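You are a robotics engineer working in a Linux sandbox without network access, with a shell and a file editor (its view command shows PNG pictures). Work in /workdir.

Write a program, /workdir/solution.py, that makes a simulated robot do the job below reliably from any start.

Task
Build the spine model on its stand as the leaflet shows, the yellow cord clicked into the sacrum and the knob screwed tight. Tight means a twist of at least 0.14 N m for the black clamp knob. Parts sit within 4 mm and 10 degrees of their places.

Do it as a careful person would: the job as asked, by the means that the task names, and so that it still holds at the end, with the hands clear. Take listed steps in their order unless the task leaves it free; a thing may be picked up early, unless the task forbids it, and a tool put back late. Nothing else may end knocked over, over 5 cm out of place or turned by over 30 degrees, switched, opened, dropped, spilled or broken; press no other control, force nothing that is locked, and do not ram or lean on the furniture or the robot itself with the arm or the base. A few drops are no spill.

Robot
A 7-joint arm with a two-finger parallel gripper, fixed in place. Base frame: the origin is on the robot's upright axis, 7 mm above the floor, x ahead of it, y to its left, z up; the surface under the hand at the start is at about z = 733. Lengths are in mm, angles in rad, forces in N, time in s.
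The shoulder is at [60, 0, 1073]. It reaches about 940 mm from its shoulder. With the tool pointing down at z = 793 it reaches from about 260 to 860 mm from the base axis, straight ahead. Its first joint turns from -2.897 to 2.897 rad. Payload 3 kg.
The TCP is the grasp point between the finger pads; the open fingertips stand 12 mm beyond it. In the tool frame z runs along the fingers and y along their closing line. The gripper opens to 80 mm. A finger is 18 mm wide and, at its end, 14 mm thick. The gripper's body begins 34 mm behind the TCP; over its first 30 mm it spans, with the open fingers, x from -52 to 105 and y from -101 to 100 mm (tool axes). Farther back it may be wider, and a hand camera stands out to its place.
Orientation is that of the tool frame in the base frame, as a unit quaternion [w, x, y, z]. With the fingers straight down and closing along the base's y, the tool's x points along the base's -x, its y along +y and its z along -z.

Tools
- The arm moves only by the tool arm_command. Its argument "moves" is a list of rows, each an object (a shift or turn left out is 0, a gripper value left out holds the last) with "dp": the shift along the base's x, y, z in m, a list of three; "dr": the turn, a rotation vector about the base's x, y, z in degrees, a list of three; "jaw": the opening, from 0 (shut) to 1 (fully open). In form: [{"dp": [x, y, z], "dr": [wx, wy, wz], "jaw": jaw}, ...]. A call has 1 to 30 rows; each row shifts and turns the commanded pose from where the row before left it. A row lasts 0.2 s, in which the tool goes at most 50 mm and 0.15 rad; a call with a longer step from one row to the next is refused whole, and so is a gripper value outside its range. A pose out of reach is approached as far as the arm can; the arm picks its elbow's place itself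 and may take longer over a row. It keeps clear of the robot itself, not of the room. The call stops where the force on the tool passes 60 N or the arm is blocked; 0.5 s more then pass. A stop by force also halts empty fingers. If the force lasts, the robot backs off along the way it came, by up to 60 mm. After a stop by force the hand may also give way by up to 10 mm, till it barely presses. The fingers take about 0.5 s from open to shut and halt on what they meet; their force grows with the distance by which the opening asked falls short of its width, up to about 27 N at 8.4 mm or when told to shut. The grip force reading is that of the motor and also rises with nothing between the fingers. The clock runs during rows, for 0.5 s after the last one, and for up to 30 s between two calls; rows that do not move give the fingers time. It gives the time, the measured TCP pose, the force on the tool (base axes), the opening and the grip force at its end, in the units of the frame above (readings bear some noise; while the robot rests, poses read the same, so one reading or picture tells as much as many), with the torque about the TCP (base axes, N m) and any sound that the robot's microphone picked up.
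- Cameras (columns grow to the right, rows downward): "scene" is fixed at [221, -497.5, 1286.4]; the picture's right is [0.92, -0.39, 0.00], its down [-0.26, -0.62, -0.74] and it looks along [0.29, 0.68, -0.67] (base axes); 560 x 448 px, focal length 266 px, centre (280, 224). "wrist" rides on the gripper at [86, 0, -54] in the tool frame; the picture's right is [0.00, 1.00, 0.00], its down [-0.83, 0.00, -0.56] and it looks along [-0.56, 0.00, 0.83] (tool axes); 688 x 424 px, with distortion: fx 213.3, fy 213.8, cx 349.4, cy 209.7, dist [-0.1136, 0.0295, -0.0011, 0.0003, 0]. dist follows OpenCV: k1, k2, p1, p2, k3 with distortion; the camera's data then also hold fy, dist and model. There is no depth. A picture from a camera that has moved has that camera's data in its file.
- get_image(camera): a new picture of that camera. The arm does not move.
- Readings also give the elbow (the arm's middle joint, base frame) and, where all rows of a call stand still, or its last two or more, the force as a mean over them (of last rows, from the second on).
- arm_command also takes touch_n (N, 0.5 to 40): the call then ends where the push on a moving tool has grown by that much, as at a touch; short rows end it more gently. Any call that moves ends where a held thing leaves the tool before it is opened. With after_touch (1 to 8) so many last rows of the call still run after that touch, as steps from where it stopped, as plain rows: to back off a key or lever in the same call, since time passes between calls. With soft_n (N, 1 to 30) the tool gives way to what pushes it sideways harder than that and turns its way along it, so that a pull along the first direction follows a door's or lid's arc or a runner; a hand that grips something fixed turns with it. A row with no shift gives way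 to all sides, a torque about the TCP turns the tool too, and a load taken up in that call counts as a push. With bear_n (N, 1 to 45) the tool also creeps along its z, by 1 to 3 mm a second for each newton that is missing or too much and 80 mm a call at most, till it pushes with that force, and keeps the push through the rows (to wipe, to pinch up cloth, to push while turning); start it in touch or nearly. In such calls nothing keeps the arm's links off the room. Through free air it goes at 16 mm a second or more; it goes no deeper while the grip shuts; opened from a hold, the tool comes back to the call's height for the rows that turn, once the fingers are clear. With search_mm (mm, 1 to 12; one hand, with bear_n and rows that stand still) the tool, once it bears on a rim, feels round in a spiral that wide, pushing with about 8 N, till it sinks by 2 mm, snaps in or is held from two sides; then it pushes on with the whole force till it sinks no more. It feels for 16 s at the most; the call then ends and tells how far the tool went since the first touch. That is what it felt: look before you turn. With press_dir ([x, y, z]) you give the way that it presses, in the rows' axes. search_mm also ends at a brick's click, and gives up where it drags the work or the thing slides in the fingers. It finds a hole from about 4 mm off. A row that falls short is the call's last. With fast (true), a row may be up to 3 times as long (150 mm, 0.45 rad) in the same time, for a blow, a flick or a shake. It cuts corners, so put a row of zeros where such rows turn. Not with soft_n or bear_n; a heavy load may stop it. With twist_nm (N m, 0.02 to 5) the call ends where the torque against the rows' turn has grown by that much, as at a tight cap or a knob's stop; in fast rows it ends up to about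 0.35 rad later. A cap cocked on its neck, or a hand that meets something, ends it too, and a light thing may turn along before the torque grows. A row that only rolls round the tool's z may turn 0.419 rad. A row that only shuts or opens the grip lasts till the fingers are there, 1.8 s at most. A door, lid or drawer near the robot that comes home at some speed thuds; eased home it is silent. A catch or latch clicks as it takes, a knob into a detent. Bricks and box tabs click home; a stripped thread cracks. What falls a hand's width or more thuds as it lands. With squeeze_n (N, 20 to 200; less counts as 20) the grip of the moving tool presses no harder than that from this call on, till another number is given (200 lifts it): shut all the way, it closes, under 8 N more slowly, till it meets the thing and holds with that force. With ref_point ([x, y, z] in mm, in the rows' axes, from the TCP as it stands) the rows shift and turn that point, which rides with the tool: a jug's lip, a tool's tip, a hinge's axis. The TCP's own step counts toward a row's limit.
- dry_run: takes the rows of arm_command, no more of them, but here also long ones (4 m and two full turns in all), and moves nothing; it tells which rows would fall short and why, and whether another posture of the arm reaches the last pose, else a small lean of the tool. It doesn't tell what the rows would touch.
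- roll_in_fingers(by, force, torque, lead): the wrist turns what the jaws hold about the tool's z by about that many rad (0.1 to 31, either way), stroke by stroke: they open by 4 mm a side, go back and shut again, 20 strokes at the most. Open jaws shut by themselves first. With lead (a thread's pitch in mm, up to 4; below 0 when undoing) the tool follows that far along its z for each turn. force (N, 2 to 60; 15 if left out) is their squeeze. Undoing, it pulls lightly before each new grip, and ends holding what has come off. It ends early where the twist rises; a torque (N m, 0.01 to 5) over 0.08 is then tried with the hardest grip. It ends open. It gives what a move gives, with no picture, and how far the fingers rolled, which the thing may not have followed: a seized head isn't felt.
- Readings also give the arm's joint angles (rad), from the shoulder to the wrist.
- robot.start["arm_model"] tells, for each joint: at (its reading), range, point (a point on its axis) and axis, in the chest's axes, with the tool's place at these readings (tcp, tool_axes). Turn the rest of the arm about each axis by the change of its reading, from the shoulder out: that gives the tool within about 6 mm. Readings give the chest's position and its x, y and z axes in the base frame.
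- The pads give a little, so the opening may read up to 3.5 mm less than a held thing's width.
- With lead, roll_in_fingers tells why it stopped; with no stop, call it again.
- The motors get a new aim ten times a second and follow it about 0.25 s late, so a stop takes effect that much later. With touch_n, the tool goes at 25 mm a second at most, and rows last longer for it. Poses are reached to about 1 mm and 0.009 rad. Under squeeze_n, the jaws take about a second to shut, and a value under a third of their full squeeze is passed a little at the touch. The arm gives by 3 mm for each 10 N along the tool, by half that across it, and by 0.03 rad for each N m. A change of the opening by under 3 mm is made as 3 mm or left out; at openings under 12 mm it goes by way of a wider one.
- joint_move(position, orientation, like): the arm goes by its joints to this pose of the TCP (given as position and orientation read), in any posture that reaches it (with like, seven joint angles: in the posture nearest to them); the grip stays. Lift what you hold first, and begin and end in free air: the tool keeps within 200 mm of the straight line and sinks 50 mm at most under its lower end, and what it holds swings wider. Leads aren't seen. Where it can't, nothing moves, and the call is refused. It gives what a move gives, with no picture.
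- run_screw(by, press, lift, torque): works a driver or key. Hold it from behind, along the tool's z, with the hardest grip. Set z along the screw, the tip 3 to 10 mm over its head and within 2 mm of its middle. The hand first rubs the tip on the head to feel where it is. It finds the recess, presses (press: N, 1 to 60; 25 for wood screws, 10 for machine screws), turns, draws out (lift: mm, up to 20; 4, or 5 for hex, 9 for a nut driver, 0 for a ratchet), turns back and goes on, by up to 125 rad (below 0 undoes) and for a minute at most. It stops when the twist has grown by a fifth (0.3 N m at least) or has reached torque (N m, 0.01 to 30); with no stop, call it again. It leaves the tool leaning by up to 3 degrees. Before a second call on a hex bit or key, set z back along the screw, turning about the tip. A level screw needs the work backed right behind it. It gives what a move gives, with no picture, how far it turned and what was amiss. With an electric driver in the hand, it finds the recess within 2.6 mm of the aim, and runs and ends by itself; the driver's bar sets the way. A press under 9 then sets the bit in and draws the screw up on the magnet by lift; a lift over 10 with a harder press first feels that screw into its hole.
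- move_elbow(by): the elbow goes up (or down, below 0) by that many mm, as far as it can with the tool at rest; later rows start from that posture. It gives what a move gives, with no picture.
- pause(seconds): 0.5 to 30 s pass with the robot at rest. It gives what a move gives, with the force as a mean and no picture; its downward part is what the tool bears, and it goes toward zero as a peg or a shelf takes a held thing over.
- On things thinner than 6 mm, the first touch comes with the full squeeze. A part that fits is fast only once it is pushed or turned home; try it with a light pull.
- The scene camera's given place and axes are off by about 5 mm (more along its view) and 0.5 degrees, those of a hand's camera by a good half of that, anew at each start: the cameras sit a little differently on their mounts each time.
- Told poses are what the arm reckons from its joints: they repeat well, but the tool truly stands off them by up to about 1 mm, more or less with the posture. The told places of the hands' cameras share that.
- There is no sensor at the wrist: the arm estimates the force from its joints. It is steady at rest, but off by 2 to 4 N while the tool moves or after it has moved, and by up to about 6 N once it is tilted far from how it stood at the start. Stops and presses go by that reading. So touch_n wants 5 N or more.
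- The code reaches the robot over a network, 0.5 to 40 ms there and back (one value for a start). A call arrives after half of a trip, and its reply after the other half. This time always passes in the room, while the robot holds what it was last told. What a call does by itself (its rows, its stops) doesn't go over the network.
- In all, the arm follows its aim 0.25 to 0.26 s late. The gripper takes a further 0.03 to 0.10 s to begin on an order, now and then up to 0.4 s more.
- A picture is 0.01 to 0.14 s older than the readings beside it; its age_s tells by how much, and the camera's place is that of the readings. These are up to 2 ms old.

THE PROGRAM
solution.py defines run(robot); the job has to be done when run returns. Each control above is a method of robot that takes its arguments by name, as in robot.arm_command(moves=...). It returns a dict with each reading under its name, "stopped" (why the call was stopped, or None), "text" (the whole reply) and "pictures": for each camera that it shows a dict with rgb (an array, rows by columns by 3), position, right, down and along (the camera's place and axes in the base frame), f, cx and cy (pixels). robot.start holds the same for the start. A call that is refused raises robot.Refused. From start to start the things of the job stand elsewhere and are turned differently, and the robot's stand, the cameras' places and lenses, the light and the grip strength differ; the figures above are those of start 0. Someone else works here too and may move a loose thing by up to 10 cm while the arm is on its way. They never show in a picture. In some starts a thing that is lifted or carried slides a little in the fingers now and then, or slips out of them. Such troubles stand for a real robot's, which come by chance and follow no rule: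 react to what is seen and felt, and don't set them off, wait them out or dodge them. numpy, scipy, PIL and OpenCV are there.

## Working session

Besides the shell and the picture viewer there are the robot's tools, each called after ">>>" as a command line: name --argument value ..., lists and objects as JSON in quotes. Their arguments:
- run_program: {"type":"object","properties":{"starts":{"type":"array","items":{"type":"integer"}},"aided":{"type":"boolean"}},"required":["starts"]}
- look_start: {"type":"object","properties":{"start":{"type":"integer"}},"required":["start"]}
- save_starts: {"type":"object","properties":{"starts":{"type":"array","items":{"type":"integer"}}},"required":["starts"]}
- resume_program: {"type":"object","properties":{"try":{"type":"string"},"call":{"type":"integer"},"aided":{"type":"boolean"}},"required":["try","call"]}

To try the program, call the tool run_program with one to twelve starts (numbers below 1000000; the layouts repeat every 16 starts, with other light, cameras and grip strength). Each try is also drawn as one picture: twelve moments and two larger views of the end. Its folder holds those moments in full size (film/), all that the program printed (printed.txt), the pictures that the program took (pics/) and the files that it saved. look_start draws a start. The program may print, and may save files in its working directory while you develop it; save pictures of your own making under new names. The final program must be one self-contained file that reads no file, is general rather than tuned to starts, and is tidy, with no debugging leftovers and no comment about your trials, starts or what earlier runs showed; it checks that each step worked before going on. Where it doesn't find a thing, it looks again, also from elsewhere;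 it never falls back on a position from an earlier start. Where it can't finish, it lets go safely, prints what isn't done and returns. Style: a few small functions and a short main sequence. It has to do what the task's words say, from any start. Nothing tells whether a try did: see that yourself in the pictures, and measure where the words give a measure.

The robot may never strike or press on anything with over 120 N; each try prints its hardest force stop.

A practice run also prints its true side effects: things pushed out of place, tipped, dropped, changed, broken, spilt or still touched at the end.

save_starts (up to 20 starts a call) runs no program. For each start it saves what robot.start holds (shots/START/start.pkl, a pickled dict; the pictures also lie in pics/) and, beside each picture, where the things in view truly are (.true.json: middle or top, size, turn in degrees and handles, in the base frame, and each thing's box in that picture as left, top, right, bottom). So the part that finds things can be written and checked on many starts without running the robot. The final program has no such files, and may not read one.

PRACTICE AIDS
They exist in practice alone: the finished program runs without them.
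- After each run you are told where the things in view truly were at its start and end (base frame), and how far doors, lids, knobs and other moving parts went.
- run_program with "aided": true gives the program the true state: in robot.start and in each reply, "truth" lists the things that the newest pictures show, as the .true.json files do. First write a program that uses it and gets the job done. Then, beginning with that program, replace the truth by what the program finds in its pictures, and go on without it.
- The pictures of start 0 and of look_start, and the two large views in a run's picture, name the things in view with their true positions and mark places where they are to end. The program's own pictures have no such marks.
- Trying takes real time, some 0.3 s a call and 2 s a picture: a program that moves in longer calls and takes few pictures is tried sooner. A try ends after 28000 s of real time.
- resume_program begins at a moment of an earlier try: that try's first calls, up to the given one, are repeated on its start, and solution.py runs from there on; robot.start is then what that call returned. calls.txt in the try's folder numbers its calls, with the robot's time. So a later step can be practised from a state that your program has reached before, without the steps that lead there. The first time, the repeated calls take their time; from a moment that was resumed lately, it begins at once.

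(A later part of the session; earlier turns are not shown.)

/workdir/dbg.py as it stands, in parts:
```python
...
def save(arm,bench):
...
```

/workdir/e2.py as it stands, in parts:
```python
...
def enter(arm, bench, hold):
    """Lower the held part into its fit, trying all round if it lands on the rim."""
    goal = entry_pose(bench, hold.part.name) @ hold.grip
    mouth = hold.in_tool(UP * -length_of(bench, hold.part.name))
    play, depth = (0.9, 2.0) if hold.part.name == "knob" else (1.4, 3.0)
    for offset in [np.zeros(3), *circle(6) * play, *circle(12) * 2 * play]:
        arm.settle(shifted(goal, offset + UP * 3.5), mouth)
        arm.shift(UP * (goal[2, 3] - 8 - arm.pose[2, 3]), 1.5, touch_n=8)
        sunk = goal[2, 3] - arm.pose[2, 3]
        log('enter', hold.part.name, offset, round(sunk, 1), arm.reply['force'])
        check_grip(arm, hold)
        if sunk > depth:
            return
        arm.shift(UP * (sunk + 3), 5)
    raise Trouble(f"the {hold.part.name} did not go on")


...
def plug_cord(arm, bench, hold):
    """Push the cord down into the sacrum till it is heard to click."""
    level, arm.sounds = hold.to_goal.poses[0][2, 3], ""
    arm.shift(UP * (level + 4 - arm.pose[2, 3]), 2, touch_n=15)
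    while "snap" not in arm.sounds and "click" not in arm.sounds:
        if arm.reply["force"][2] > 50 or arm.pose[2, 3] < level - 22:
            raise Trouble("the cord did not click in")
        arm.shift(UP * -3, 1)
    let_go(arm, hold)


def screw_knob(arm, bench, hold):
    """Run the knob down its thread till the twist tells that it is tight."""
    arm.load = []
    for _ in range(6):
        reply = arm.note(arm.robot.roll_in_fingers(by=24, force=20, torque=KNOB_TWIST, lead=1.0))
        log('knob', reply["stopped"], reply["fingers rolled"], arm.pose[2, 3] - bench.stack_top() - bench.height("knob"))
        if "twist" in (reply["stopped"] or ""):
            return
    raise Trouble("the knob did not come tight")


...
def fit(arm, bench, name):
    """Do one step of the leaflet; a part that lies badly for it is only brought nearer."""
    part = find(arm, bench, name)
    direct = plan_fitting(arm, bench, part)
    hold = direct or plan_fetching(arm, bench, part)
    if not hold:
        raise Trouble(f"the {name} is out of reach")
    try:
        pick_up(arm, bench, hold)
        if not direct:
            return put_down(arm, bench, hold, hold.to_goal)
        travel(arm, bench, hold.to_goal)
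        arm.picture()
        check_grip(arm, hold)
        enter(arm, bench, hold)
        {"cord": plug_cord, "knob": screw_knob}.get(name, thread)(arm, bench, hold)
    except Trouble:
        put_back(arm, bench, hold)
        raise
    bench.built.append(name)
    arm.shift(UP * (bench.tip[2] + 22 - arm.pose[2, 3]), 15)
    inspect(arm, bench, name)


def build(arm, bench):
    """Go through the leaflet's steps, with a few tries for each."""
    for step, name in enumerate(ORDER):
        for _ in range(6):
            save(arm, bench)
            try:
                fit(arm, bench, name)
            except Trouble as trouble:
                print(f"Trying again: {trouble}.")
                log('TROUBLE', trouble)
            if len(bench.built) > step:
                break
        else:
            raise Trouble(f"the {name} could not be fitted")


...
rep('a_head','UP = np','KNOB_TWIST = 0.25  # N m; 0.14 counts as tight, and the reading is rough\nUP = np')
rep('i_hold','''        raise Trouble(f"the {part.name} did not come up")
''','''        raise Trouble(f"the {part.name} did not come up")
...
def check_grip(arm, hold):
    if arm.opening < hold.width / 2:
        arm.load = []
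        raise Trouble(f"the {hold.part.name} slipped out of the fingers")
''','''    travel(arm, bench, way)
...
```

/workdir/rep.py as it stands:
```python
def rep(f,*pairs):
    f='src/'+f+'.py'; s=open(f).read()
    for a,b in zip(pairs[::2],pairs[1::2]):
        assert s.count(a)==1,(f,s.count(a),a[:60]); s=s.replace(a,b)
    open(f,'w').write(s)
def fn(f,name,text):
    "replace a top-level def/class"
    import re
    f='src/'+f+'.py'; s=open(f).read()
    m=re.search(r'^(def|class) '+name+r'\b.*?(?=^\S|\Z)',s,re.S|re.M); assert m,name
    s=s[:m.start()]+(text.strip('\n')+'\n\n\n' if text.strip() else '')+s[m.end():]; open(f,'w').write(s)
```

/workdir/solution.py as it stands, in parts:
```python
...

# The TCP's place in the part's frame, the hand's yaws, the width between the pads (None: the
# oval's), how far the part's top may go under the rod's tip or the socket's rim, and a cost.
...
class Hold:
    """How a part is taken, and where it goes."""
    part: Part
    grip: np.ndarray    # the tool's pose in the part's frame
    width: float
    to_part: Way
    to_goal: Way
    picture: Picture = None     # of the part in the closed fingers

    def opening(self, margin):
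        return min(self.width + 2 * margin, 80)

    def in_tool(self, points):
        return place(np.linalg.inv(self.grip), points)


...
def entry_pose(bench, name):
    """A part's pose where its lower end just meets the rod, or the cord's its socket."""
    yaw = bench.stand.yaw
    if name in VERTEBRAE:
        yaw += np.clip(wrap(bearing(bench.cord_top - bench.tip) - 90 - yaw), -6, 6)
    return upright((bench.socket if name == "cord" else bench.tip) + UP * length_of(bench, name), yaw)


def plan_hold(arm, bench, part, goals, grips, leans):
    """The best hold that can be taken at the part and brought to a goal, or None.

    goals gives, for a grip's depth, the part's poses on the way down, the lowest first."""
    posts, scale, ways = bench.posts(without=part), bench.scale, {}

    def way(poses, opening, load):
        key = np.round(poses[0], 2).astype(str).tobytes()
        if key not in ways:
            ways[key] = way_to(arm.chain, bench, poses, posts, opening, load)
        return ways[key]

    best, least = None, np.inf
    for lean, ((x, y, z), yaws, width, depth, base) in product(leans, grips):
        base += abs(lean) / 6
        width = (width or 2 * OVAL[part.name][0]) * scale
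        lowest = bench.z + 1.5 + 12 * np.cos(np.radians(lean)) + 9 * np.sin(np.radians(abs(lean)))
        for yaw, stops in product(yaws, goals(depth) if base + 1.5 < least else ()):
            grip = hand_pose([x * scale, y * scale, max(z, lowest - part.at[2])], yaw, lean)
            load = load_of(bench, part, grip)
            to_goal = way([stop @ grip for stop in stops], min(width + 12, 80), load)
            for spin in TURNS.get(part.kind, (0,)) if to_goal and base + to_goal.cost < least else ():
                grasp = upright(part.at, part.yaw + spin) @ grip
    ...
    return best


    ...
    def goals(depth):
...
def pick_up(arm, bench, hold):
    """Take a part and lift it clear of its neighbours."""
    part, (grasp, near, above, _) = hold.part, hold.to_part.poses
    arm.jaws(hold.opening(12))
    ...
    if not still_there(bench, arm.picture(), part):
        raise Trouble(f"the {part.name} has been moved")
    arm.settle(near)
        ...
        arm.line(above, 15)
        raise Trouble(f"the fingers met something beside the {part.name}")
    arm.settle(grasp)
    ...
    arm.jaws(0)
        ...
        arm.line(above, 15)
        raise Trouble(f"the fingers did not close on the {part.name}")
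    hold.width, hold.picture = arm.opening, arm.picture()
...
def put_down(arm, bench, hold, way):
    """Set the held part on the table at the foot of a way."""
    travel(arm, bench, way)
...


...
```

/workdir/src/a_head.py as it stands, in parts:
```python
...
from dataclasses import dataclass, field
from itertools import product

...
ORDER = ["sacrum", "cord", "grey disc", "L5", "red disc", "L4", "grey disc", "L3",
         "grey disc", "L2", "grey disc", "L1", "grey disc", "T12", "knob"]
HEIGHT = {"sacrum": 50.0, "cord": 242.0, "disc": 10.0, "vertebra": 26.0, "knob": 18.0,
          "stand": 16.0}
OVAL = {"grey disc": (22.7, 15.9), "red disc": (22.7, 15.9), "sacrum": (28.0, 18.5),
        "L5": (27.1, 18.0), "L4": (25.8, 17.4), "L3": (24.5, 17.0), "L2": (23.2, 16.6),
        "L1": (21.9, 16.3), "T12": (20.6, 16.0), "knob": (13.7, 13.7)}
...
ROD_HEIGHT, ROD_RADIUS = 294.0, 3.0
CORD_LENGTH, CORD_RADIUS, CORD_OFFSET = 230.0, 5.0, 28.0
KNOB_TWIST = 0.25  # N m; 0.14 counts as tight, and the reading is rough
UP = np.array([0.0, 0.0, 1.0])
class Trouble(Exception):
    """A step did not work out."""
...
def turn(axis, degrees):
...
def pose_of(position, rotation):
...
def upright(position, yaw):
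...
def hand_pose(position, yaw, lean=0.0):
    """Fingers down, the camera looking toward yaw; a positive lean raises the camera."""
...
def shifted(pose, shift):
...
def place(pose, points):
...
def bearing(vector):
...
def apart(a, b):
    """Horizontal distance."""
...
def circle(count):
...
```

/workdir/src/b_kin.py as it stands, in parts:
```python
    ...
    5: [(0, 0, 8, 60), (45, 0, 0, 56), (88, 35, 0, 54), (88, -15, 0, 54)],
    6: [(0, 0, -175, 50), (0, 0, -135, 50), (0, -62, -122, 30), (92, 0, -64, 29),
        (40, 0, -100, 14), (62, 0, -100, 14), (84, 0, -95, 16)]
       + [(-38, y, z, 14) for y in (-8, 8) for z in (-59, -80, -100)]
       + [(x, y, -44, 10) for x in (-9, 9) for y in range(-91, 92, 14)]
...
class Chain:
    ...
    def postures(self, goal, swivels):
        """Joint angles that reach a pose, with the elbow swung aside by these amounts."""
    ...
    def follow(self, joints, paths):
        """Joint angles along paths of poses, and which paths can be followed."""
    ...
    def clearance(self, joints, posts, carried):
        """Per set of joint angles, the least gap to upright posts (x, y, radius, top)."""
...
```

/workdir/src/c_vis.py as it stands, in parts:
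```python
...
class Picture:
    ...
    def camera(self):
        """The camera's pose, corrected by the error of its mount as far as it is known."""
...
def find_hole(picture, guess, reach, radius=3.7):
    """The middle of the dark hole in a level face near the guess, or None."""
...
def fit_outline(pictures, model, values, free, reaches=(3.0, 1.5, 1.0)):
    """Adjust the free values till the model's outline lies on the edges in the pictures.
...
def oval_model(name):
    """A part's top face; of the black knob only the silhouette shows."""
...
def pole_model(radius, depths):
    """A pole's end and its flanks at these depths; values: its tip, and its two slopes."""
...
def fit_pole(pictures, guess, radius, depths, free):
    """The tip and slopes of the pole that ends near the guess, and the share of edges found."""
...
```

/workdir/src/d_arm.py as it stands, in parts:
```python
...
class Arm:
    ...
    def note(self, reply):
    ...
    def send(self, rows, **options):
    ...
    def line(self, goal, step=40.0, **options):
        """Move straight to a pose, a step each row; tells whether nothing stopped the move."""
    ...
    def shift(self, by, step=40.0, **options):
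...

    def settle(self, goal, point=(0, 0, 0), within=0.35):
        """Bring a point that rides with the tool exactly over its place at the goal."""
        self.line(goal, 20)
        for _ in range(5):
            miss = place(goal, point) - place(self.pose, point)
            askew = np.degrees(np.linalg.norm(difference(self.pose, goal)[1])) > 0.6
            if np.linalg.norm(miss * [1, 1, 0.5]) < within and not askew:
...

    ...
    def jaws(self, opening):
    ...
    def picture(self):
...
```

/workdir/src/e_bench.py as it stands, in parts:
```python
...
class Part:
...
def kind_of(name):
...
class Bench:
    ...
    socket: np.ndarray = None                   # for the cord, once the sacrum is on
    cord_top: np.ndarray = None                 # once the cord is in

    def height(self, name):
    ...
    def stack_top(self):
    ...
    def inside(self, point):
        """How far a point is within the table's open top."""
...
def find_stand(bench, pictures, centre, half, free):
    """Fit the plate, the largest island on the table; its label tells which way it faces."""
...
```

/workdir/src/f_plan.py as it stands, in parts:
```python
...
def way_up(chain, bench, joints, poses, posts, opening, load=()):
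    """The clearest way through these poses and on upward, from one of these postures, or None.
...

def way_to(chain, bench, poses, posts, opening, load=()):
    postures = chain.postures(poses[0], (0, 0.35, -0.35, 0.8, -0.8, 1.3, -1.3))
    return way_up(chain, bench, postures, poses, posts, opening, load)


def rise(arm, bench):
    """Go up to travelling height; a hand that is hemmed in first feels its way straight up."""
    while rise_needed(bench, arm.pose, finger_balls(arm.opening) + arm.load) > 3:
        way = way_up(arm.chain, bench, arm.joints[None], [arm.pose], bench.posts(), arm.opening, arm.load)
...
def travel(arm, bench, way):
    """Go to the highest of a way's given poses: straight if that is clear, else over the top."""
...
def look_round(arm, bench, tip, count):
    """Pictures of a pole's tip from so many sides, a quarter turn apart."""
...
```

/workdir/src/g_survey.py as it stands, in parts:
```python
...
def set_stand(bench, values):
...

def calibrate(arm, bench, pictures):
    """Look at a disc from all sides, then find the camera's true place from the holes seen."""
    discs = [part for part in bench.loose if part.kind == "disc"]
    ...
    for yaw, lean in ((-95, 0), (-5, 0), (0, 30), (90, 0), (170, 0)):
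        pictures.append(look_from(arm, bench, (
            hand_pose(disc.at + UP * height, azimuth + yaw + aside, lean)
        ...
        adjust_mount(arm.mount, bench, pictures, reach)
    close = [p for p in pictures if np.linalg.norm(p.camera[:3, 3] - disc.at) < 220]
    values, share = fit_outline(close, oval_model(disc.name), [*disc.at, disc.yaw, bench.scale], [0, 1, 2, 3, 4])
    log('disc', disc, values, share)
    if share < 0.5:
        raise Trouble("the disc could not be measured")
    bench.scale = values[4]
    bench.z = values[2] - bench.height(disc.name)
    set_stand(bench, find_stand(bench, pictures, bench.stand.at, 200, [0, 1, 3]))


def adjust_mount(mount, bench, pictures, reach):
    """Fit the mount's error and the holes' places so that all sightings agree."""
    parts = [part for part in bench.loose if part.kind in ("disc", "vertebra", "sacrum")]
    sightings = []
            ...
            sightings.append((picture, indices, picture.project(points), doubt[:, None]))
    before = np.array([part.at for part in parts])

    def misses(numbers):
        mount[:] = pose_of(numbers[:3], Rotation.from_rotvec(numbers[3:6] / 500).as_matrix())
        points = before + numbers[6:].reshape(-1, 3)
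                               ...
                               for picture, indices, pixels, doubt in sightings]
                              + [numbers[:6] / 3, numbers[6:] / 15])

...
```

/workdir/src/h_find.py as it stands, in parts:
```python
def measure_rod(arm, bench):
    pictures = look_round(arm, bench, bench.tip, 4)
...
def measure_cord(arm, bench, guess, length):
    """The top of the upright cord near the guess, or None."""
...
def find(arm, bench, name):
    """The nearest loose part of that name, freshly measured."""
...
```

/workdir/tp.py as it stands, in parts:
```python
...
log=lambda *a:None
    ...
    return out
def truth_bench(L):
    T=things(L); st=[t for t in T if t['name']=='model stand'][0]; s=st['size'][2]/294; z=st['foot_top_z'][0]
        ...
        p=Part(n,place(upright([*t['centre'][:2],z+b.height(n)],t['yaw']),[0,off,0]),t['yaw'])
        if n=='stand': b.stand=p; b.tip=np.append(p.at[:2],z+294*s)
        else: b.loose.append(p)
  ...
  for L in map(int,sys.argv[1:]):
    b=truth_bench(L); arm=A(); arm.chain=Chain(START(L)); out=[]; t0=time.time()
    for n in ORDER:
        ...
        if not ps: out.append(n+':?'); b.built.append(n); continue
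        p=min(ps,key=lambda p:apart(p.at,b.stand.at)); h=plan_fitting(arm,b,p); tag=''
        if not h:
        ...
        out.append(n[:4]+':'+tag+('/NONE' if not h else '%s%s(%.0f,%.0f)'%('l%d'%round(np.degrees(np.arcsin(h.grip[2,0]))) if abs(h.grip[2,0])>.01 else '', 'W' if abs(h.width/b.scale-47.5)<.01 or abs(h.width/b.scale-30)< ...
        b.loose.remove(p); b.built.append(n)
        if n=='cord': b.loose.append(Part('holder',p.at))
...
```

View /workdir/v/m.png

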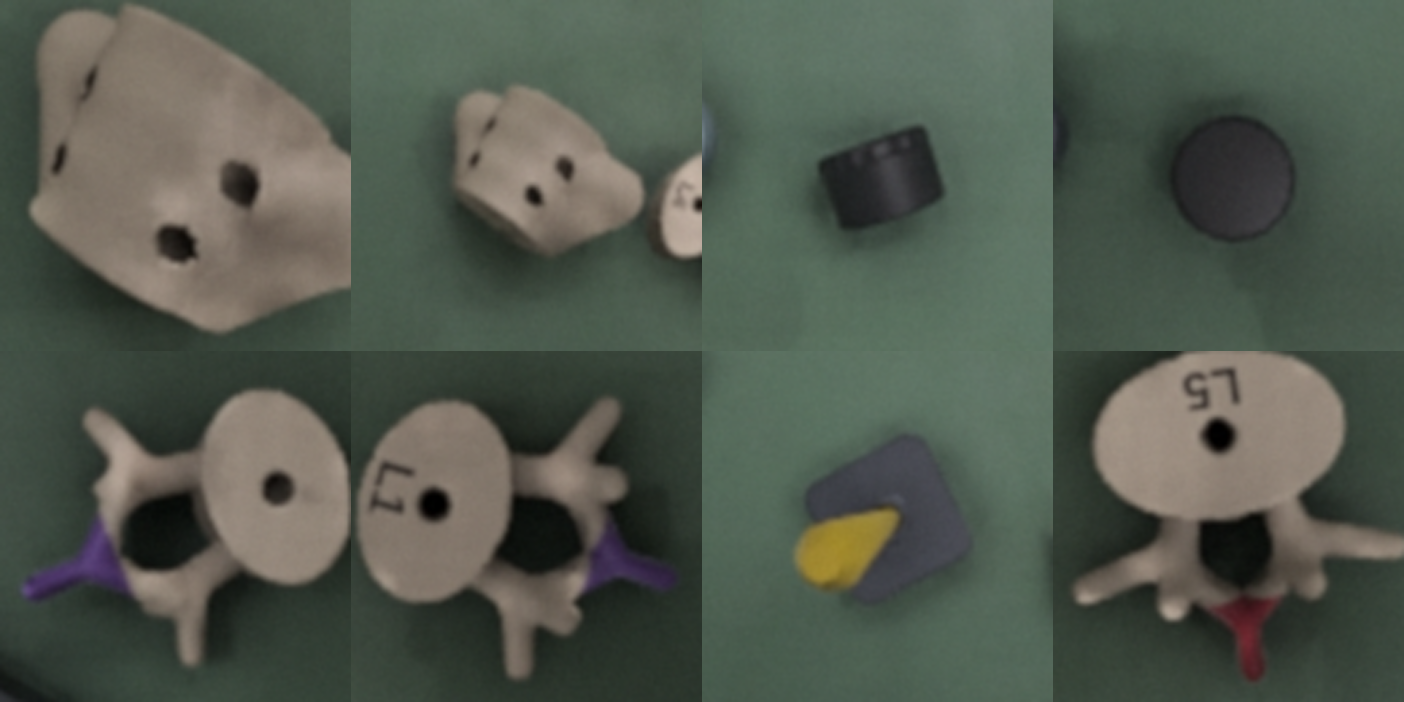

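```bash
cd /workdir && cp -r src src_v1 && cat > src/i_hold.py <<'EOF'
# ---------------------------------------------------------------- taking hold

PAD = 7.5           # from the TCP on to where the pads meet a part
GUIDE_LEAN = -50    # leaning this far, the hand can follow a part all the way down the rod
UPRIGHT_DEPTH = 28  # how far under the rod's tip an upright hand can bring a part's top
# The point between the pads in the part's frame, the hand's yaws, the width (None: the oval's)
# and a cost. The first grip fits the part; the others only serve to bring it nearer.
GRIPS = {"disc": [((0, 0, -3), (90,), 47.5, 1), ((0, 0, -3), (0,), 32.8, 0), ((0, 0, -3), (25, -25), 35.5, 4)],
         "vertebra": [((0, 0, -9), (90,), None, 1), ((0, 0, -14), (90, -90), None, 0),
                      ((0, 0, -14), (75, -75, 105, -105), None, 3),
                      ((-18, 12, -14), (0, 180), 55, 6), ((18, 12, -14), (0, 180), 55, 6)],
         "sacrum": [((0, 11.3, -7), (0, 180), 57, 1), ((0, 11.3, -16), (0, 180), 57, 0)],
         "cord": [((0, 0, -23), (90, 75, 105), 10, 0)],
         "knob": [((0, 0, -8.5), range(0, 360, 45), 28, 0)]}
LEANS = (0, 5, -5, 12, -12, 22, -22, 32, -32, 42, 50)
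FITTING_LEANS = {"disc": (0, -10, 10, -20), "vertebra": (0, -12, 12, -24, 24, -36), "cord": LEANS,
                 "sacrum": (GUIDE_LEAN, -42, -32), "knob": (0,)}
TURNS = {"disc": (0, 180), "cord": range(0, 360, 30), "knob": range(0, 360, 45)}  # that change nothing
# Balls that cover a part, in its own frame.
BODY = {"disc": [(x, 0, -5, 17) for x in (-8, 8)], "knob": [(0, 0, -9, 16)],
        "vertebra": [(x, y, -12, 22) for x, y in ((-9, 0), (9, 0), (-24, 30), (24, 30), (0, 42))],
        "sacrum": [(x, 10, -25, 33) for x in (-24, 0, 24)],
        "cord": [(0, 0, -z, 8) for z in range(0, 231, 10)]}


@dataclass
class Hold:
    """How a part is taken, and where it goes."""
    part: Part
    grip: np.ndarray    # the tool's pose in the part's frame
    width: float
    to_part: Way
    to_goal: Way
    picture: Picture = None     # of the part in the closed fingers

    def opening(self, margin):
        return min(self.width + 2 * margin, 80)

    def in_tool(self, points):
        return place(np.linalg.inv(self.grip), points)


def leaned(pose, degrees):
    """The tool's pose once it has leaned over about the point between the pads."""
    return pose @ pose_of(UP * PAD, turn("y", degrees)) @ upright(UP * -PAD, 0)


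def lean_of(pose):
    return np.degrees(np.arctan2(pose[2, 0], -pose[2, 2]))


def lowest_point(pose):
    """The height of the lowest corner of the fingertips, the camera and the cable's plug."""
    return place(pose, [(9, 0, 12), (-9, 0, 12), (102, 0, -57), (-53, 0, -45)])[:, 2].min()


def length_of(bench, name):
    return CORD_LENGTH * bench.scale if name == "cord" else bench.height(name)


def load_of(bench, part, grip):
    balls = np.array(BODY[part.kind]) * bench.scale
    return np.column_stack([place(np.linalg.inv(grip), balls[:, :3]), balls[:, 3]]).tolist()


def entry_pose(bench, name):
    """A part's pose where its lower end just meets the rod, or the cord's its socket."""
    return upright((bench.socket if name == "cord" else bench.tip) + UP * length_of(bench, name), bench.stand.yaw)


def paths_to_seat(bench, name, grip):
    """The tool's poses from where it lets a part go up to over the rod, the deepest path first."""
    entry, length = entry_pose(bench, name) @ grip, length_of(bench, name)
    above = [entry, shifted(entry, UP * 22)]
    if name in ("cord", "knob"):
        return [[shifted(entry, UP * -bench.scale * (SOCKET_DEPTH if name == "cord" else 8)), *above]]
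    depth = bench.tip[2] - bench.stack_top()
    top = shifted(entry, UP * -min(length + UPRIGHT_DEPTH + grip[2, 3] - 4.5, depth))
    if depth - length - UPRIGHT_DEPTH < 30:
        return [[top, *above]]
    lean = GUIDE_LEAN - lean_of(top)
    seat = entry[2, 3] - depth + (5 if kind_of(name) == "disc" else 0)
    return [[*(shifted(leaned(top, lean), UP * z) for z in np.linspace(seat + gap - top[2, 3], 0, 5)),
             leaned(top, lean - 3 * (lean < -1)), leaned(top, lean / 2), top, *above]
            for gap in (0, 12, 30, 55) if seat + gap < top[2, 3]]


def plan_hold(arm, bench, part, goals, grips, leans, posts):
    """The best hold that can be taken at the part and brought to a goal, or None.

    goals gives, for a grip, the tool's paths down to the goal in order of preference."""
    best, least, scale, ways = None, np.inf, bench.scale, {}

    def way(poses, opening, load):
        key = np.round(poses[0] + 0.0, 2).astype(str).tobytes(), round(lean_of(poses[-1]))
        if key not in ways:
            ways[key] = way_to(arm.chain, bench, poses, posts, opening, load)
        return ways[key]

    for lean, (point, yaws, width, base) in product(leans, grips):
        base += abs(lean - leans[0]) / 6
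        width = (width or 2 * OVAL[part.name][0] - 1) * scale
        for yaw, spin in product(yaws, TURNS.get(part.kind, (0,))):
            grip = hand_pose(np.multiply(point, scale), yaw, lean) @ upright(UP * -PAD, 0)
            too_low = max(bench.z + 2.5 - lowest_point(part.pose @ grip), 0)
            if too_low > 6 or best and base + best.to_goal.cost > least - 0.3:
                break
            grip = shifted(grip, UP * too_low)
            grasp, load = upright(part.at, part.yaw + spin) @ grip, load_of(bench, part, grip)
            to_part = way([shifted(grasp, UP * up) for up in (0, 30, 60)], min(width + 24, 80), load)
            to_goal = to_part and next(filter(None, (
                way(path, min(width + 12, 80), load) for path in goals(grip))), None)
            if to_goal and base + to_goal.cost + to_part.cost < least:
                best, least = Hold(part, grip, width, to_part, to_goal), base + to_goal.cost + to_part.cost
    return best


def plan_fitting(arm, bench, part, posts):
    return plan_hold(arm, bench, part, lambda grip: paths_to_seat(bench, part.name, grip),
                     GRIPS[part.kind][:1], FITTING_LEANS[part.kind], posts)


def free_spots(arm, bench, posts, near):
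    """A few places on the table within easy reach, the roomiest first."""
    spots = [np.append(arm.chain.shoulder[:2], bench.z) + turn("z", azimuth) @ [radius, 0, 0]
             for radius in range(400, 676, 25) for azimuth in range(-80, 81, 3)]

    def room(spot):
        gaps = np.hypot(*(posts[:, :2] - spot[:2]).T) - posts[:, 2] - 70 * (posts[:, 3] > bench.z + 70)
        return min(gaps.min(), bench.inside(spot) - 20, 90) - apart(spot, near) / 40

    chosen = []
    for spot in sorted(spots, key=room, reverse=True):
        if all(apart(spot, other) > 70 for other in chosen) and (not chosen or room(spot) > 55):
            chosen.append(spot)
    return chosen[:3]


def plan_fetching(arm, bench, part, posts):
    """A hold that brings a part to a free place from which it can be fitted, or None."""
    for spot, spin in product(free_spots(arm, bench, posts, part.at), (0, 90, -90, 180)):
        there = Part(part.name, spot + UP * bench.height(part.name), part.yaw + spin)
        hold = plan_fitting(arm, bench, there, posts) and plan_hold(
            arm, bench, part, lambda grip: [[shifted(there.pose @ grip, UP * up) for up in (0, 30, 60)]],
            GRIPS[part.kind], LEANS, posts)
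        if hold:
            return hold
    return None


def pick_up(arm, bench, hold):
    """Take a part and lift it clear of its neighbours."""
    part, (grasp, near, above, _) = hold.part, hold.to_part.poses
    arm.jaws(hold.opening(12))
    travel(arm, bench, hold.to_part)
    if not still_there(bench, arm.picture(), part):
        raise Trouble(f"the {part.name} has been moved")
    arm.settle(near, within=0.8)
    if not arm.line(shifted(grasp, UP), 4, touch_n=10):
        arm.line(above, 15)
        raise Trouble(f"the fingers met something beside the {part.name}")
    arm.settle(grasp)
    pose = grasp @ np.linalg.inv(hold.grip)
    arm.jaws(0)
    slip = (np.linalg.inv(grasp) @ arm.pose)[1, 3]
    hold.grip = np.linalg.inv(pose) @ shifted(arm.pose, -slip * arm.pose[:3, 1])
    log('grip', part.name, arm.opening, hold.width, hold.grip[:3, 3], round(lean_of(grasp)))
    if not -4 < arm.opening - hold.width < 2:
        arm.jaws(hold.opening(12))
        arm.line(above, 15)
        raise Trouble(f"the fingers did not close on the {part.name}")
    hold.width, hold.picture = arm.opening, arm.picture()
    bench.loose.remove(part)
    if part.name == "cord":
        bench.loose.append(Part("holder", part.at))
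    arm.load = load_of(bench, part, hold.grip)
    if not arm.shift(UP * 60, 12):
        raise Trouble(f"the {part.name} did not come up")


def check_grip(arm, hold):
    if arm.opening < hold.width - 6:
        arm.load = []
        raise Trouble(f"the {hold.part.name} slipped out of the fingers")


def still_there(bench, picture, part):
    if part.name == "cord":
        values, share = fit_outline([picture], pole_model(CORD_RADIUS * bench.scale, np.arange(16, 170, 5.0)),
                                    [*part.at, 0, 0], [0, 1], (1.5,))
        return share > 0.5
    values, share = fit_outline([picture], oval_model(part.name), [*part.at, part.yaw, bench.scale], [0, 1], (2, 1))
    log('still', part.name, values[:3] - part.at, share)
    return share > 0.3 and apart(values, part.at) < 3


def let_go(arm, hold):
    arm.jaws(hold.opening(6))
    arm.load = []


def put_down(arm, bench, hold, way):
    """Set the held part on the table at the foot of a way."""
    check_grip(arm, hold)
    travel(arm, bench, way)
    arm.settle(way.poses[-2], within=0.8)
    arm.line(shifted(way.poses[0], UP * -1), 2.5, touch_n=8)
    check_grip(arm, hold)
    pose = arm.pose @ np.linalg.inv(hold.grip)
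    let_go(arm, hold)
    hold.part.at[:2], hold.part.yaw = pose[:2, 3], bearing(pose[:3, 0])
    bench.loose.append(hold.part)
    arm.shift(UP * 60, 15)


EOF
cat > src/j_fit.py <<'EOF'
# ---------------------------------------------------------------- building

def feed(arm, bench, hold, goal, step=2.0, push=10, slack=3.0):
    """Lower the held part to a goal; where it catches, try a little to each side in turn."""
    mouth = hold.in_tool(UP * -length_of(bench, hold.part.name))
    axis, twists = place(goal, mouth), (0,) if hold.part.kind in TURNS else (3, -3, 0)
    for offset, twist in zip([*circle(6) * 0.9, *circle(12) * 1.9, 0], cycle(twists)):
        arm.shift(UP * (goal[2, 3] - arm.pose[2, 3]), step, touch_n=push)
        short = arm.pose[2, 3] - goal[2, 3]
        log('feed', hold.part.name, round(short, 1), arm.reply['force'], bool(arm.reply['stopped']))
        check_grip(arm, hold)
        if short < slack:
            return
        arm.shift(UP * 3)
        arm.settle(upright(axis + offset + UP * (short + 3), twist) @ shifted(goal, -axis), mouth, rounds=2)
    raise Trouble(f"the {hold.part.name} did not go on")


def lean_to(arm, lean):
    """Lean the hand while the rod keeps the part upright, so that it turns between the pads."""
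    angle = lean - lean_of(arm.pose)
    count = 1 + int(abs(angle) / 3)
    arm.send([{"dr": (arm.pose[:3, 1] * angle / count).tolist()}] * count,
             ref_point=(arm.pose[:3, 2] * PAD).tolist())


def thread(arm, bench, hold):
    """Put a part over the rod and guide it down to its seat."""
    seat, top = hold.to_goal.poses[0], hold.to_goal.poses[-4]
    feed(arm, bench, hold, shifted(arm.pose, UP * (top[2, 3] - arm.pose[2, 3])))
    if seat is not top:
        if lean_of(top) > GUIDE_LEAN + 1:
            lean_to(arm, GUIDE_LEAN - 3)
            lean_to(arm, GUIDE_LEAN)    # coming back frees the part, which has cocked on the rod
        steps, ok = arm.chain.follow(arm.joints[None], np.array([hold.to_goal.poses[4::-1]]))
        log('model', ok, steps[0, -1], arm.chain.clearance(steps[0], bench.posts(), []))
        feed(arm, bench, hold, shifted(arm.pose, UP * (seat[2, 3] - arm.pose[2, 3])), 5, 16, 5)
        log('real ', ok, arm.joints, 'gap', round(place(arm.pose, UP * PAD)[2] - place(hold.grip, UP * PAD)[2] - bench.height(hold.part.name) - bench.stack_top(), 1))
    let_go(arm, hold)


def plug_cord(arm, bench, hold):
    """Push the cord down into the sacrum till it is heard to click."""
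    level, arm.sounds = hold.to_goal.poses[0][2, 3], ""
    feed(arm, bench, hold, shifted(arm.pose, UP * -15), 1.5, 8, 5)
    arm.shift(UP * (level + 4 - arm.pose[2, 3]), 2, touch_n=15)
    while "snap" not in arm.sounds and "click" not in arm.sounds:
        if arm.reply["force"][2] > 50 or arm.pose[2, 3] < level - 22:
            raise Trouble("the cord did not click in")
        arm.shift(UP * -3, 1)
    let_go(arm, hold)


def screw_knob(arm, bench, hold):
    """Run the knob down its thread till the twist tells that it is tight."""
    feed(arm, bench, hold, shifted(arm.pose, UP * (hold.to_goal.poses[0][2, 3] - arm.pose[2, 3])), 1.5, 8, 5.5)
    arm.load = []
    for _ in range(6):
        reply = arm.note(arm.robot.roll_in_fingers(by=24, force=20, torque=KNOB_TWIST, lead=1.0))
        log('knob', reply["stopped"], reply["fingers rolled"], arm.pose[2, 3] - bench.stack_top() - bench.height("knob"))
        if "twist" in (reply["stopped"] or ""):
            return
    raise Trouble("the knob did not come tight")


def draw_back(arm, hold):
    """Take the hand off the stand the way it came, with the part if that is still held."""
    top, above = hold.to_goal.poses[-4], hold.to_goal.poses[-2]
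    if not arm.load:
        arm.jaws(hold.opening(6))
    if abs(lean_of(arm.pose) - lean_of(top)) > 4:
        arm.shift(UP * (leaned(top, lean_of(arm.pose) - lean_of(top))[2, 3] - arm.pose[2, 3]), 5 if arm.load else 25)
        lean_to(arm, lean_of(top))
    arm.shift(UP * (above[2, 3] - arm.pose[2, 3]), 5 if arm.load else 20)


def inspect(arm, bench, name):
    top = np.append(bench.tip[:2], bench.stack_top())
    if name == "cord":
        guess = bench.socket + UP * 202 * bench.scale
        measure_cord(arm, bench, guess, 150)
    elif name == "sacrum":
        pictures = look_round(arm, bench, bench.tip, 4)
        guess = place(upright(top, bench.stand.yaw), [0, CORD_OFFSET * bench.scale, 0])
        holes = [find_hole(picture, guess, 4, 5.6 * bench.scale) for picture in pictures]
        log('socket', guess, holes)
        bench.socket = np.mean([hole for hole in holes if hole is not None] or [guess], 0)


def put_on(arm, bench, hold):
    """Bring the held part to the stand and fit it."""
    name = hold.part.name
    travel(arm, bench, hold.to_goal)
    arm.picture()
    check_grip(arm, hold)
    try:
        arm.settle(shifted(entry_pose(bench, name) @ hold.grip, UP * 5), hold.in_tool(UP * -length_of(bench, name)))
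        {"cord": plug_cord, "knob": screw_knob}.get(name, thread)(arm, bench, hold)
        log('seated', name); arm.picture()
        bench.built.append(name)
    finally:
        draw_back(arm, hold)
    inspect(arm, bench, name)


def fit(arm, bench, name):
    """Do one step of the leaflet; a part that lies badly for it is only brought nearer."""
    part = find(arm, bench, name)
    posts = bench.posts(without=part)
    direct = plan_fitting(arm, bench, part, posts)
    hold = direct or plan_fetching(arm, bench, part, posts)
    if not hold:
        raise Trouble(f"the {name} is out of reach")
    try:
        pick_up(arm, bench, hold)
        if direct:
            put_on(arm, bench, hold)
        else:
            put_down(arm, bench, hold, hold.to_goal)
    finally:
        if arm.load:
            put_down(arm, bench, hold, hold.to_part)


def build(arm, bench):
    """Go through the leaflet's steps, with a few tries for each."""
    for step, name in enumerate(ORDER):
        for _ in range(6):
            save(arm, bench)
            try:
                fit(arm, bench, name)
            except Trouble as trouble:
                print(f"Trying again: {trouble}.")
                log('TROUBLE', trouble)
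            if len(bench.built) > step:
                break
        else:
            raise Trouble(f"the {name} could not be fitted")


EOF
cat > e3.py <<'EOF'
from rep import *
rep('a_head','import product','import cycle, product','CORD_LENGTH, CORD_RADIUS, CORD_OFFSET = 230.0, 5.0, 28.0','CORD_LENGTH, CORD_RADIUS, CORD_OFFSET, SOCKET_DEPTH = 230.0, 5.0, 28.0, 28.0')
rep('b_kin','''(0, -62, -122, 30), (92, 0, -64, 29),
        (40, 0, -100, 14), (62, 0, -100, 14), (84, 0, -95, 16)]''','''(0, -62, -122, 30),
        (40, 0, -100, 14), (62, 0, -100, 14), (84, 0, -95, 16)]
       + [(x, y, z, radius) for y in (-8, 8) for x, z, radius in ((88, -78, 24), (84, -62, 16))]''')
rep('d_arm','''    def settle(self, goal, point=(0, 0, 0), within=0.35):''','''    def settle(self, goal, point=(0, 0, 0), within=0.35, rounds=5):''',
'''        for _ in range(5):
            miss = place(goal, point) - place(self.pose, point)
''','''        for done in range(rounds):
            miss = (place(goal, point) - place(self.pose, point)) * [1, 1, done < 2]
''')
rep('e_bench','''    cord_top: np.ndarray = None                 # once the cord is in
''','')
fn('f_plan','way_to','''
def way_to(chain, bench, poses, posts, opening, load=()):
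    joints = chain.postures(poses[-1], (0, 0.35, -0.35, 0.8, -0.8, 1.3, -1.3))
    if len(joints):
        steps, possible = chain.follow(joints, np.tile(poses[::-1], (len(joints), 1, 1, 1)))
        joints = steps[possible, -1]
    return way_up(chain, bench, joints, poses, posts, opening, load)
''')
fn('f_plan','look_from','''
def go_to(arm, bench, poses):
    """Go to the first of these poses that is well clear of everything; returns it, or None."""
    posts = bench.posts()
    for pose in poses:
        way = way_to(arm.chain, bench, [pose], posts, arm.opening, arm.load)
        if way and way.cost < 2:
            travel(arm, bench, way)
            return pose
    return None


def look_from(arm, bench, poses):
    return None if go_to(arm, bench, poses) is None else arm.picture()
''')
fn('h_find','measure_rod','''
def feel_height(arm, bench, point):
    """The true height of a surface that is believed to be at a point, by the shut fingertips."""
    arm.jaws(0)
    azimuth = bearing(point - arm.chain.shoulder)
    pose = go_to(arm, bench, (hand_pose(point + UP * 40, azimuth + yaw) for yaw in (0, 45, -45, 90, -90, 135)))
    if pose is None or arm.line(shifted(pose, UP * -52), 1.8, touch_n=7):
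        raise Trouble("nothing was felt where the pictures showed it")
    height = arm.pose[2, 3] - 12
    arm.line(pose)
    arm.jaws(80)
    log('felt', point, height)
    return height


def measure_rod(arm, bench):
    """Feel the rod's height, which gives the kit's scale, and see where exactly it stands."""
    scale = (feel_height(arm, bench, bench.tip) - bench.z) / ROD_HEIGHT
    set_stand(bench, np.array([*bench.tip[:2], bench.z + HEIGHT["stand"] * scale, bench.stand.yaw, scale]))
    pictures = look_round(arm, bench, bench.tip, 4)
    plate = find_stand(bench, pictures, bench.stand.at, 240, [0, 1, 3])
    rod, share = fit_pole(pictures, [*plate[:2], bench.tip[2]], ROD_RADIUS * scale, np.arange(3, 60, 1.5), [0, 1])
    log('rod', plate, bench.tip, rod, share)
    if apart(plate, bench.tip) > 15:
        raise Trouble("the stand has been moved")
    if share > 0.3 and apart(rod, plate) < 3.5:
        plate[:2] = rod[:2]
    set_stand(bench, plate)
''')
rep('h_find','''            calibrate(arm, bench, pictures)
''','''            spot = free_spots(arm, bench, bench.posts(), bench.stand.at)[0]
            level = feel_height(arm, bench, spot) + bench.height("stand")
            set_stand(bench, np.array([*bench.stand.at[:2], level, bench.stand.yaw, bench.scale]))
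            calibrate(arm, bench, pictures)
''')
s=open('src/g_survey.py').read()
a=s.index("    close = [p for p"); b=s.index("def adjust_mount")
s=s[:a]+'''    close = [p for p in pictures if np.linalg.norm(p.camera[:3, 3] - disc.at) < 220]
    holes = [find_hole(picture, disc.at, 2, 3.7 * bench.scale) for picture in close]
    log('disc', disc, bench.z, [h if h is None else h - disc.at for h in holes])
    if sum(hole is not None for hole in holes) < max(len(close) - 1, 3):
        raise Trouble("the disc that was looked at has been moved")
    set_stand(bench, find_stand(bench, pictures, bench.stand.at, 200, [0, 1, 3, 4]))


'''+s[b:]
s=s.replace("[numbers[:6] / 3, numbers[6:] / 15])","[numbers[:6] / 3, numbers[6:] / doubts])").replace('''for part in parts])

    def misses''','''for part in parts])
    doubts = np.ravel([(15, 15, bench.height(part.name) / 20) for part in parts])

    def misses''')
open('src/g_survey.py','w').write(s)
s=open('tp.py').read()
a=s.index("        p=min(ps"); b=s.index("        b.loose.remove")
s=s[:a]+'''        p=min(ps,key=lambda p:apart(p.at,b.stand.at)); posts=b.posts(p); h=plan_fitting(arm,b,p,posts); tag=''
        if not h:
            f=plan_fetching(arm,b,p,posts); tag='F' if f else 'NOFETCH'
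            if f:
                tag+='%dw%d'%(round(lean_of(f.grip)),f.width/b.scale); q=f.to_goal.poses[0]@np.linalg.inv(f.grip); p.at,p.yaw=q[:3,3],bearing(q[:3,0]); h=plan_fitting(arm,b,p,posts)
        if h:
            gap=place(h.to_goal.poses[0],UP*PAD)[2]-place(h.grip,UP*PAD)[2]-b.height(n)-b.stack_top()
            tag+='%s%s(%.0f,%.0f)'%('l%d'%round(lean_of(h.grip)) if abs(h.grip[2,0])>.01 else '','g%d'%gap if gap>7 and n!='cord' else '',h.to_part.cost,h.to_goal.cost)
        out.append(n[:2]+':'+tag)
        if not h: break
'''+s[b:]
s=s.replace("b=truth_bench(L);","b=truth_bench(L%100,L//100); L%=100;").replace("def truth_bench(L):","def truth_bench(L,pull=0):").replace("b.stand=p;","b.stand=p; p.at+=p.pose[:3,1]*pull;")
open('tp.py','w').write(s)
EOF
python e3.py && (timeout 550 python tp.py 0 1 2 3 4 5 6 4007 > /tmp/a.txt & timeout 550 python tp.py 8 9 10 11 12 13 14 15 > /tmp/b.txt; wait; cat /tmp/a.txt /tmp/b.txt)
```

```text
0 3s sa:l-50(0,0) co:(0,2) gr:l-10(4,1) L5:F22w55l-12(0,0) re:l-10(0,1) L4:l-12(0,0) gr:l-10(0,1) L3:l-12(0,0) gr:l-10(0,1) L2:l-24(1,0) gr:l-10(0,1) L1:g26(0,1) gr:g10(0,1) T1:(0,1) kn:(0,0)
1 3s sa:l-42(0,0) co:(0,2) gr:(3,3) L5:(0,1) re:F22w47(0,2) L4:(0,1) gr:(0,2) L3:(0,1) gr:(1,2) L2:F22w55(0,1) gr:(0,1) L1:g24(0,0) gr:g9(0,0) T1:(0,0) kn:(0,1)
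2 4s sa:l-50(0,1) co:l5(0,0) gr:(0,3) L5:l-12(0,2) re:(0,2) L4:(0,1) gr:(0,2) L3:F5w48(0,1) gr:F50w35(0,2) L2:(2,1) gr:(0,2) L1:g26(0,0) gr:F-32w32g10(0,0) T1:(0,0) kn:(0,0)
3 3s sa:NOFETCH
4 2s sa:l-42(0,2) co:(0,1) gr:l10g59(3,2) L5:l12g30(0,2) re:g16(0,2) L4:(0,2) gr:(0,3) L3:l-12(2,2) gr:(0,3) L2:(0,2) gr:(0,2) L1:g27(0,0) gr:l-10g9(0,1) T1:(2,0) kn:(0,0)
5 2s sa:l-50(0,2) co:(0,1) gr:(0,2) L5:(0,0) re:(0,1) L4:(0,0) gr:(0,1) L3:(0,0) gr:F42w32(0,1) L2:(0,0) gr:(0,1) L1:g28(0,0) gr:g12(0,1) T1:(0,0) kn:(0,0)
6 1s sa:l-42(0,5) co:(0,1) gr:(0,3) L5:(0,2) re:(0,3) L4:(0,2) gr:(0,3) L3:l12(0,2) gr:F0w32(0,3) L2:(0,2) gr:(0,3) L1:l-12g26(0,1) gr:g10(0,1) T1:(0,0) kn:(0,0)
7 3s sa:l-42(0,0) co:(0,1) gr:l-10(1,2) L5:l12(0,0) re:(2,1) L4:(0,0) gr:(0,1) L3:(0,0) gr:(3,1) L2:(0,0) gr:F0w35(0,1) L1:g30(0,0) gr:g13(0,1) T1:(0,0) kn:F5w28(0,0)
8 3s sa:l-50(0,0) co:(0,1) gr:(0,2) L5:(0,0) re:(0,1) L4:(1,0) gr:(1,1) L3:(0,0) gr:(0,1) L2:(1,0) gr:F50w32(0,1) L1:g24(0,0) gr:F-22w32g9(0,0) T1:(3,0) kn:(0,1)
9 5s sa:l-50(0,0) co:(0,1) gr:l10(1,1) L5:(0,0) re:(0,1) L4:(0,0) gr:(0,1) L3:(0,0) gr:F0w32(1,1) L2:(0,0) gr:(0,1) L1:g27(0,0) gr:F12w32g10(0,0) T1:l12(0,0) kn:F12w28(3,0)
10 2s sa:l-50(1,0) co:(0,1) gr:l10(4,1) L5:(0,0) re:(3,1) L4:(0,0) gr:(0,1) L3:l-12(0,0) gr:(0,1) L2:(0,0) gr:F0w35(0,1) L1:l-12g22(0,0) gr:F5w32g7(0,0) T1:(0,0) kn:(0,1)
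11 2s sa:l-42(0,1) co:(0,1) gr:(0,3) L5:F32w55(1,2) re:l-20(3,2) L4:(1,2) gr:(0,3) L3:(0,2) gr:(0,3) L2:(0,2) gr:(0,3) L1:g21(0,0) gr:(0,0) T1:(0,0) kn:(0,1)
12 1s sa:l-42(0,0) co:(0,1) gr:(3,2) L5:(0,0) re:(0,1) L4:(0,0) gr:(0,1) L3:(1,0) gr:F0w32(0,1) L2:(1,0) gr:(0,1) L1:g24(0,0) gr:g8(0,0) T1:(0,0) kn:(0,1)
13 4s sa:l-50(0,2) co:(0,1) gr:F0w32l10(0,3) L5:l-12(0,1) re:l10(0,2) L4:l-12(0,1) gr:l10(2,2) L3:g55(0,1) gr:g35(0,1) L2:g12(0,1) gr:(0,2) L1:g24(0,0) gr:g8(0,0) T1:(0,0) kn:(0,1)
14 3s sa:l-50(2,2) co:(0,1) gr:l-20(4,1) L5:F32w53(0,0) re:(0,1) L4:(0,0) gr:(0,1) L3:(0,0) gr:(0,1) L2:(0,0) gr:(0,1) L1:g27(0,0) gr:F0w32g11(0,1) T1:(0,0) kn:F5w28(0,0)
15 2s sa:l-50g30(0,2) co:(0,1) gr:(2,2) L5:(0,0) re:(0,1) L4:(0,0) gr:(1,1) L3:(1,0) gr:F-5w35(0,1) L2:(0,0) gr:(0,1) L1:g25(0,0) gr:g9(0,0) T1:(0,0) kn:(0,1)
```

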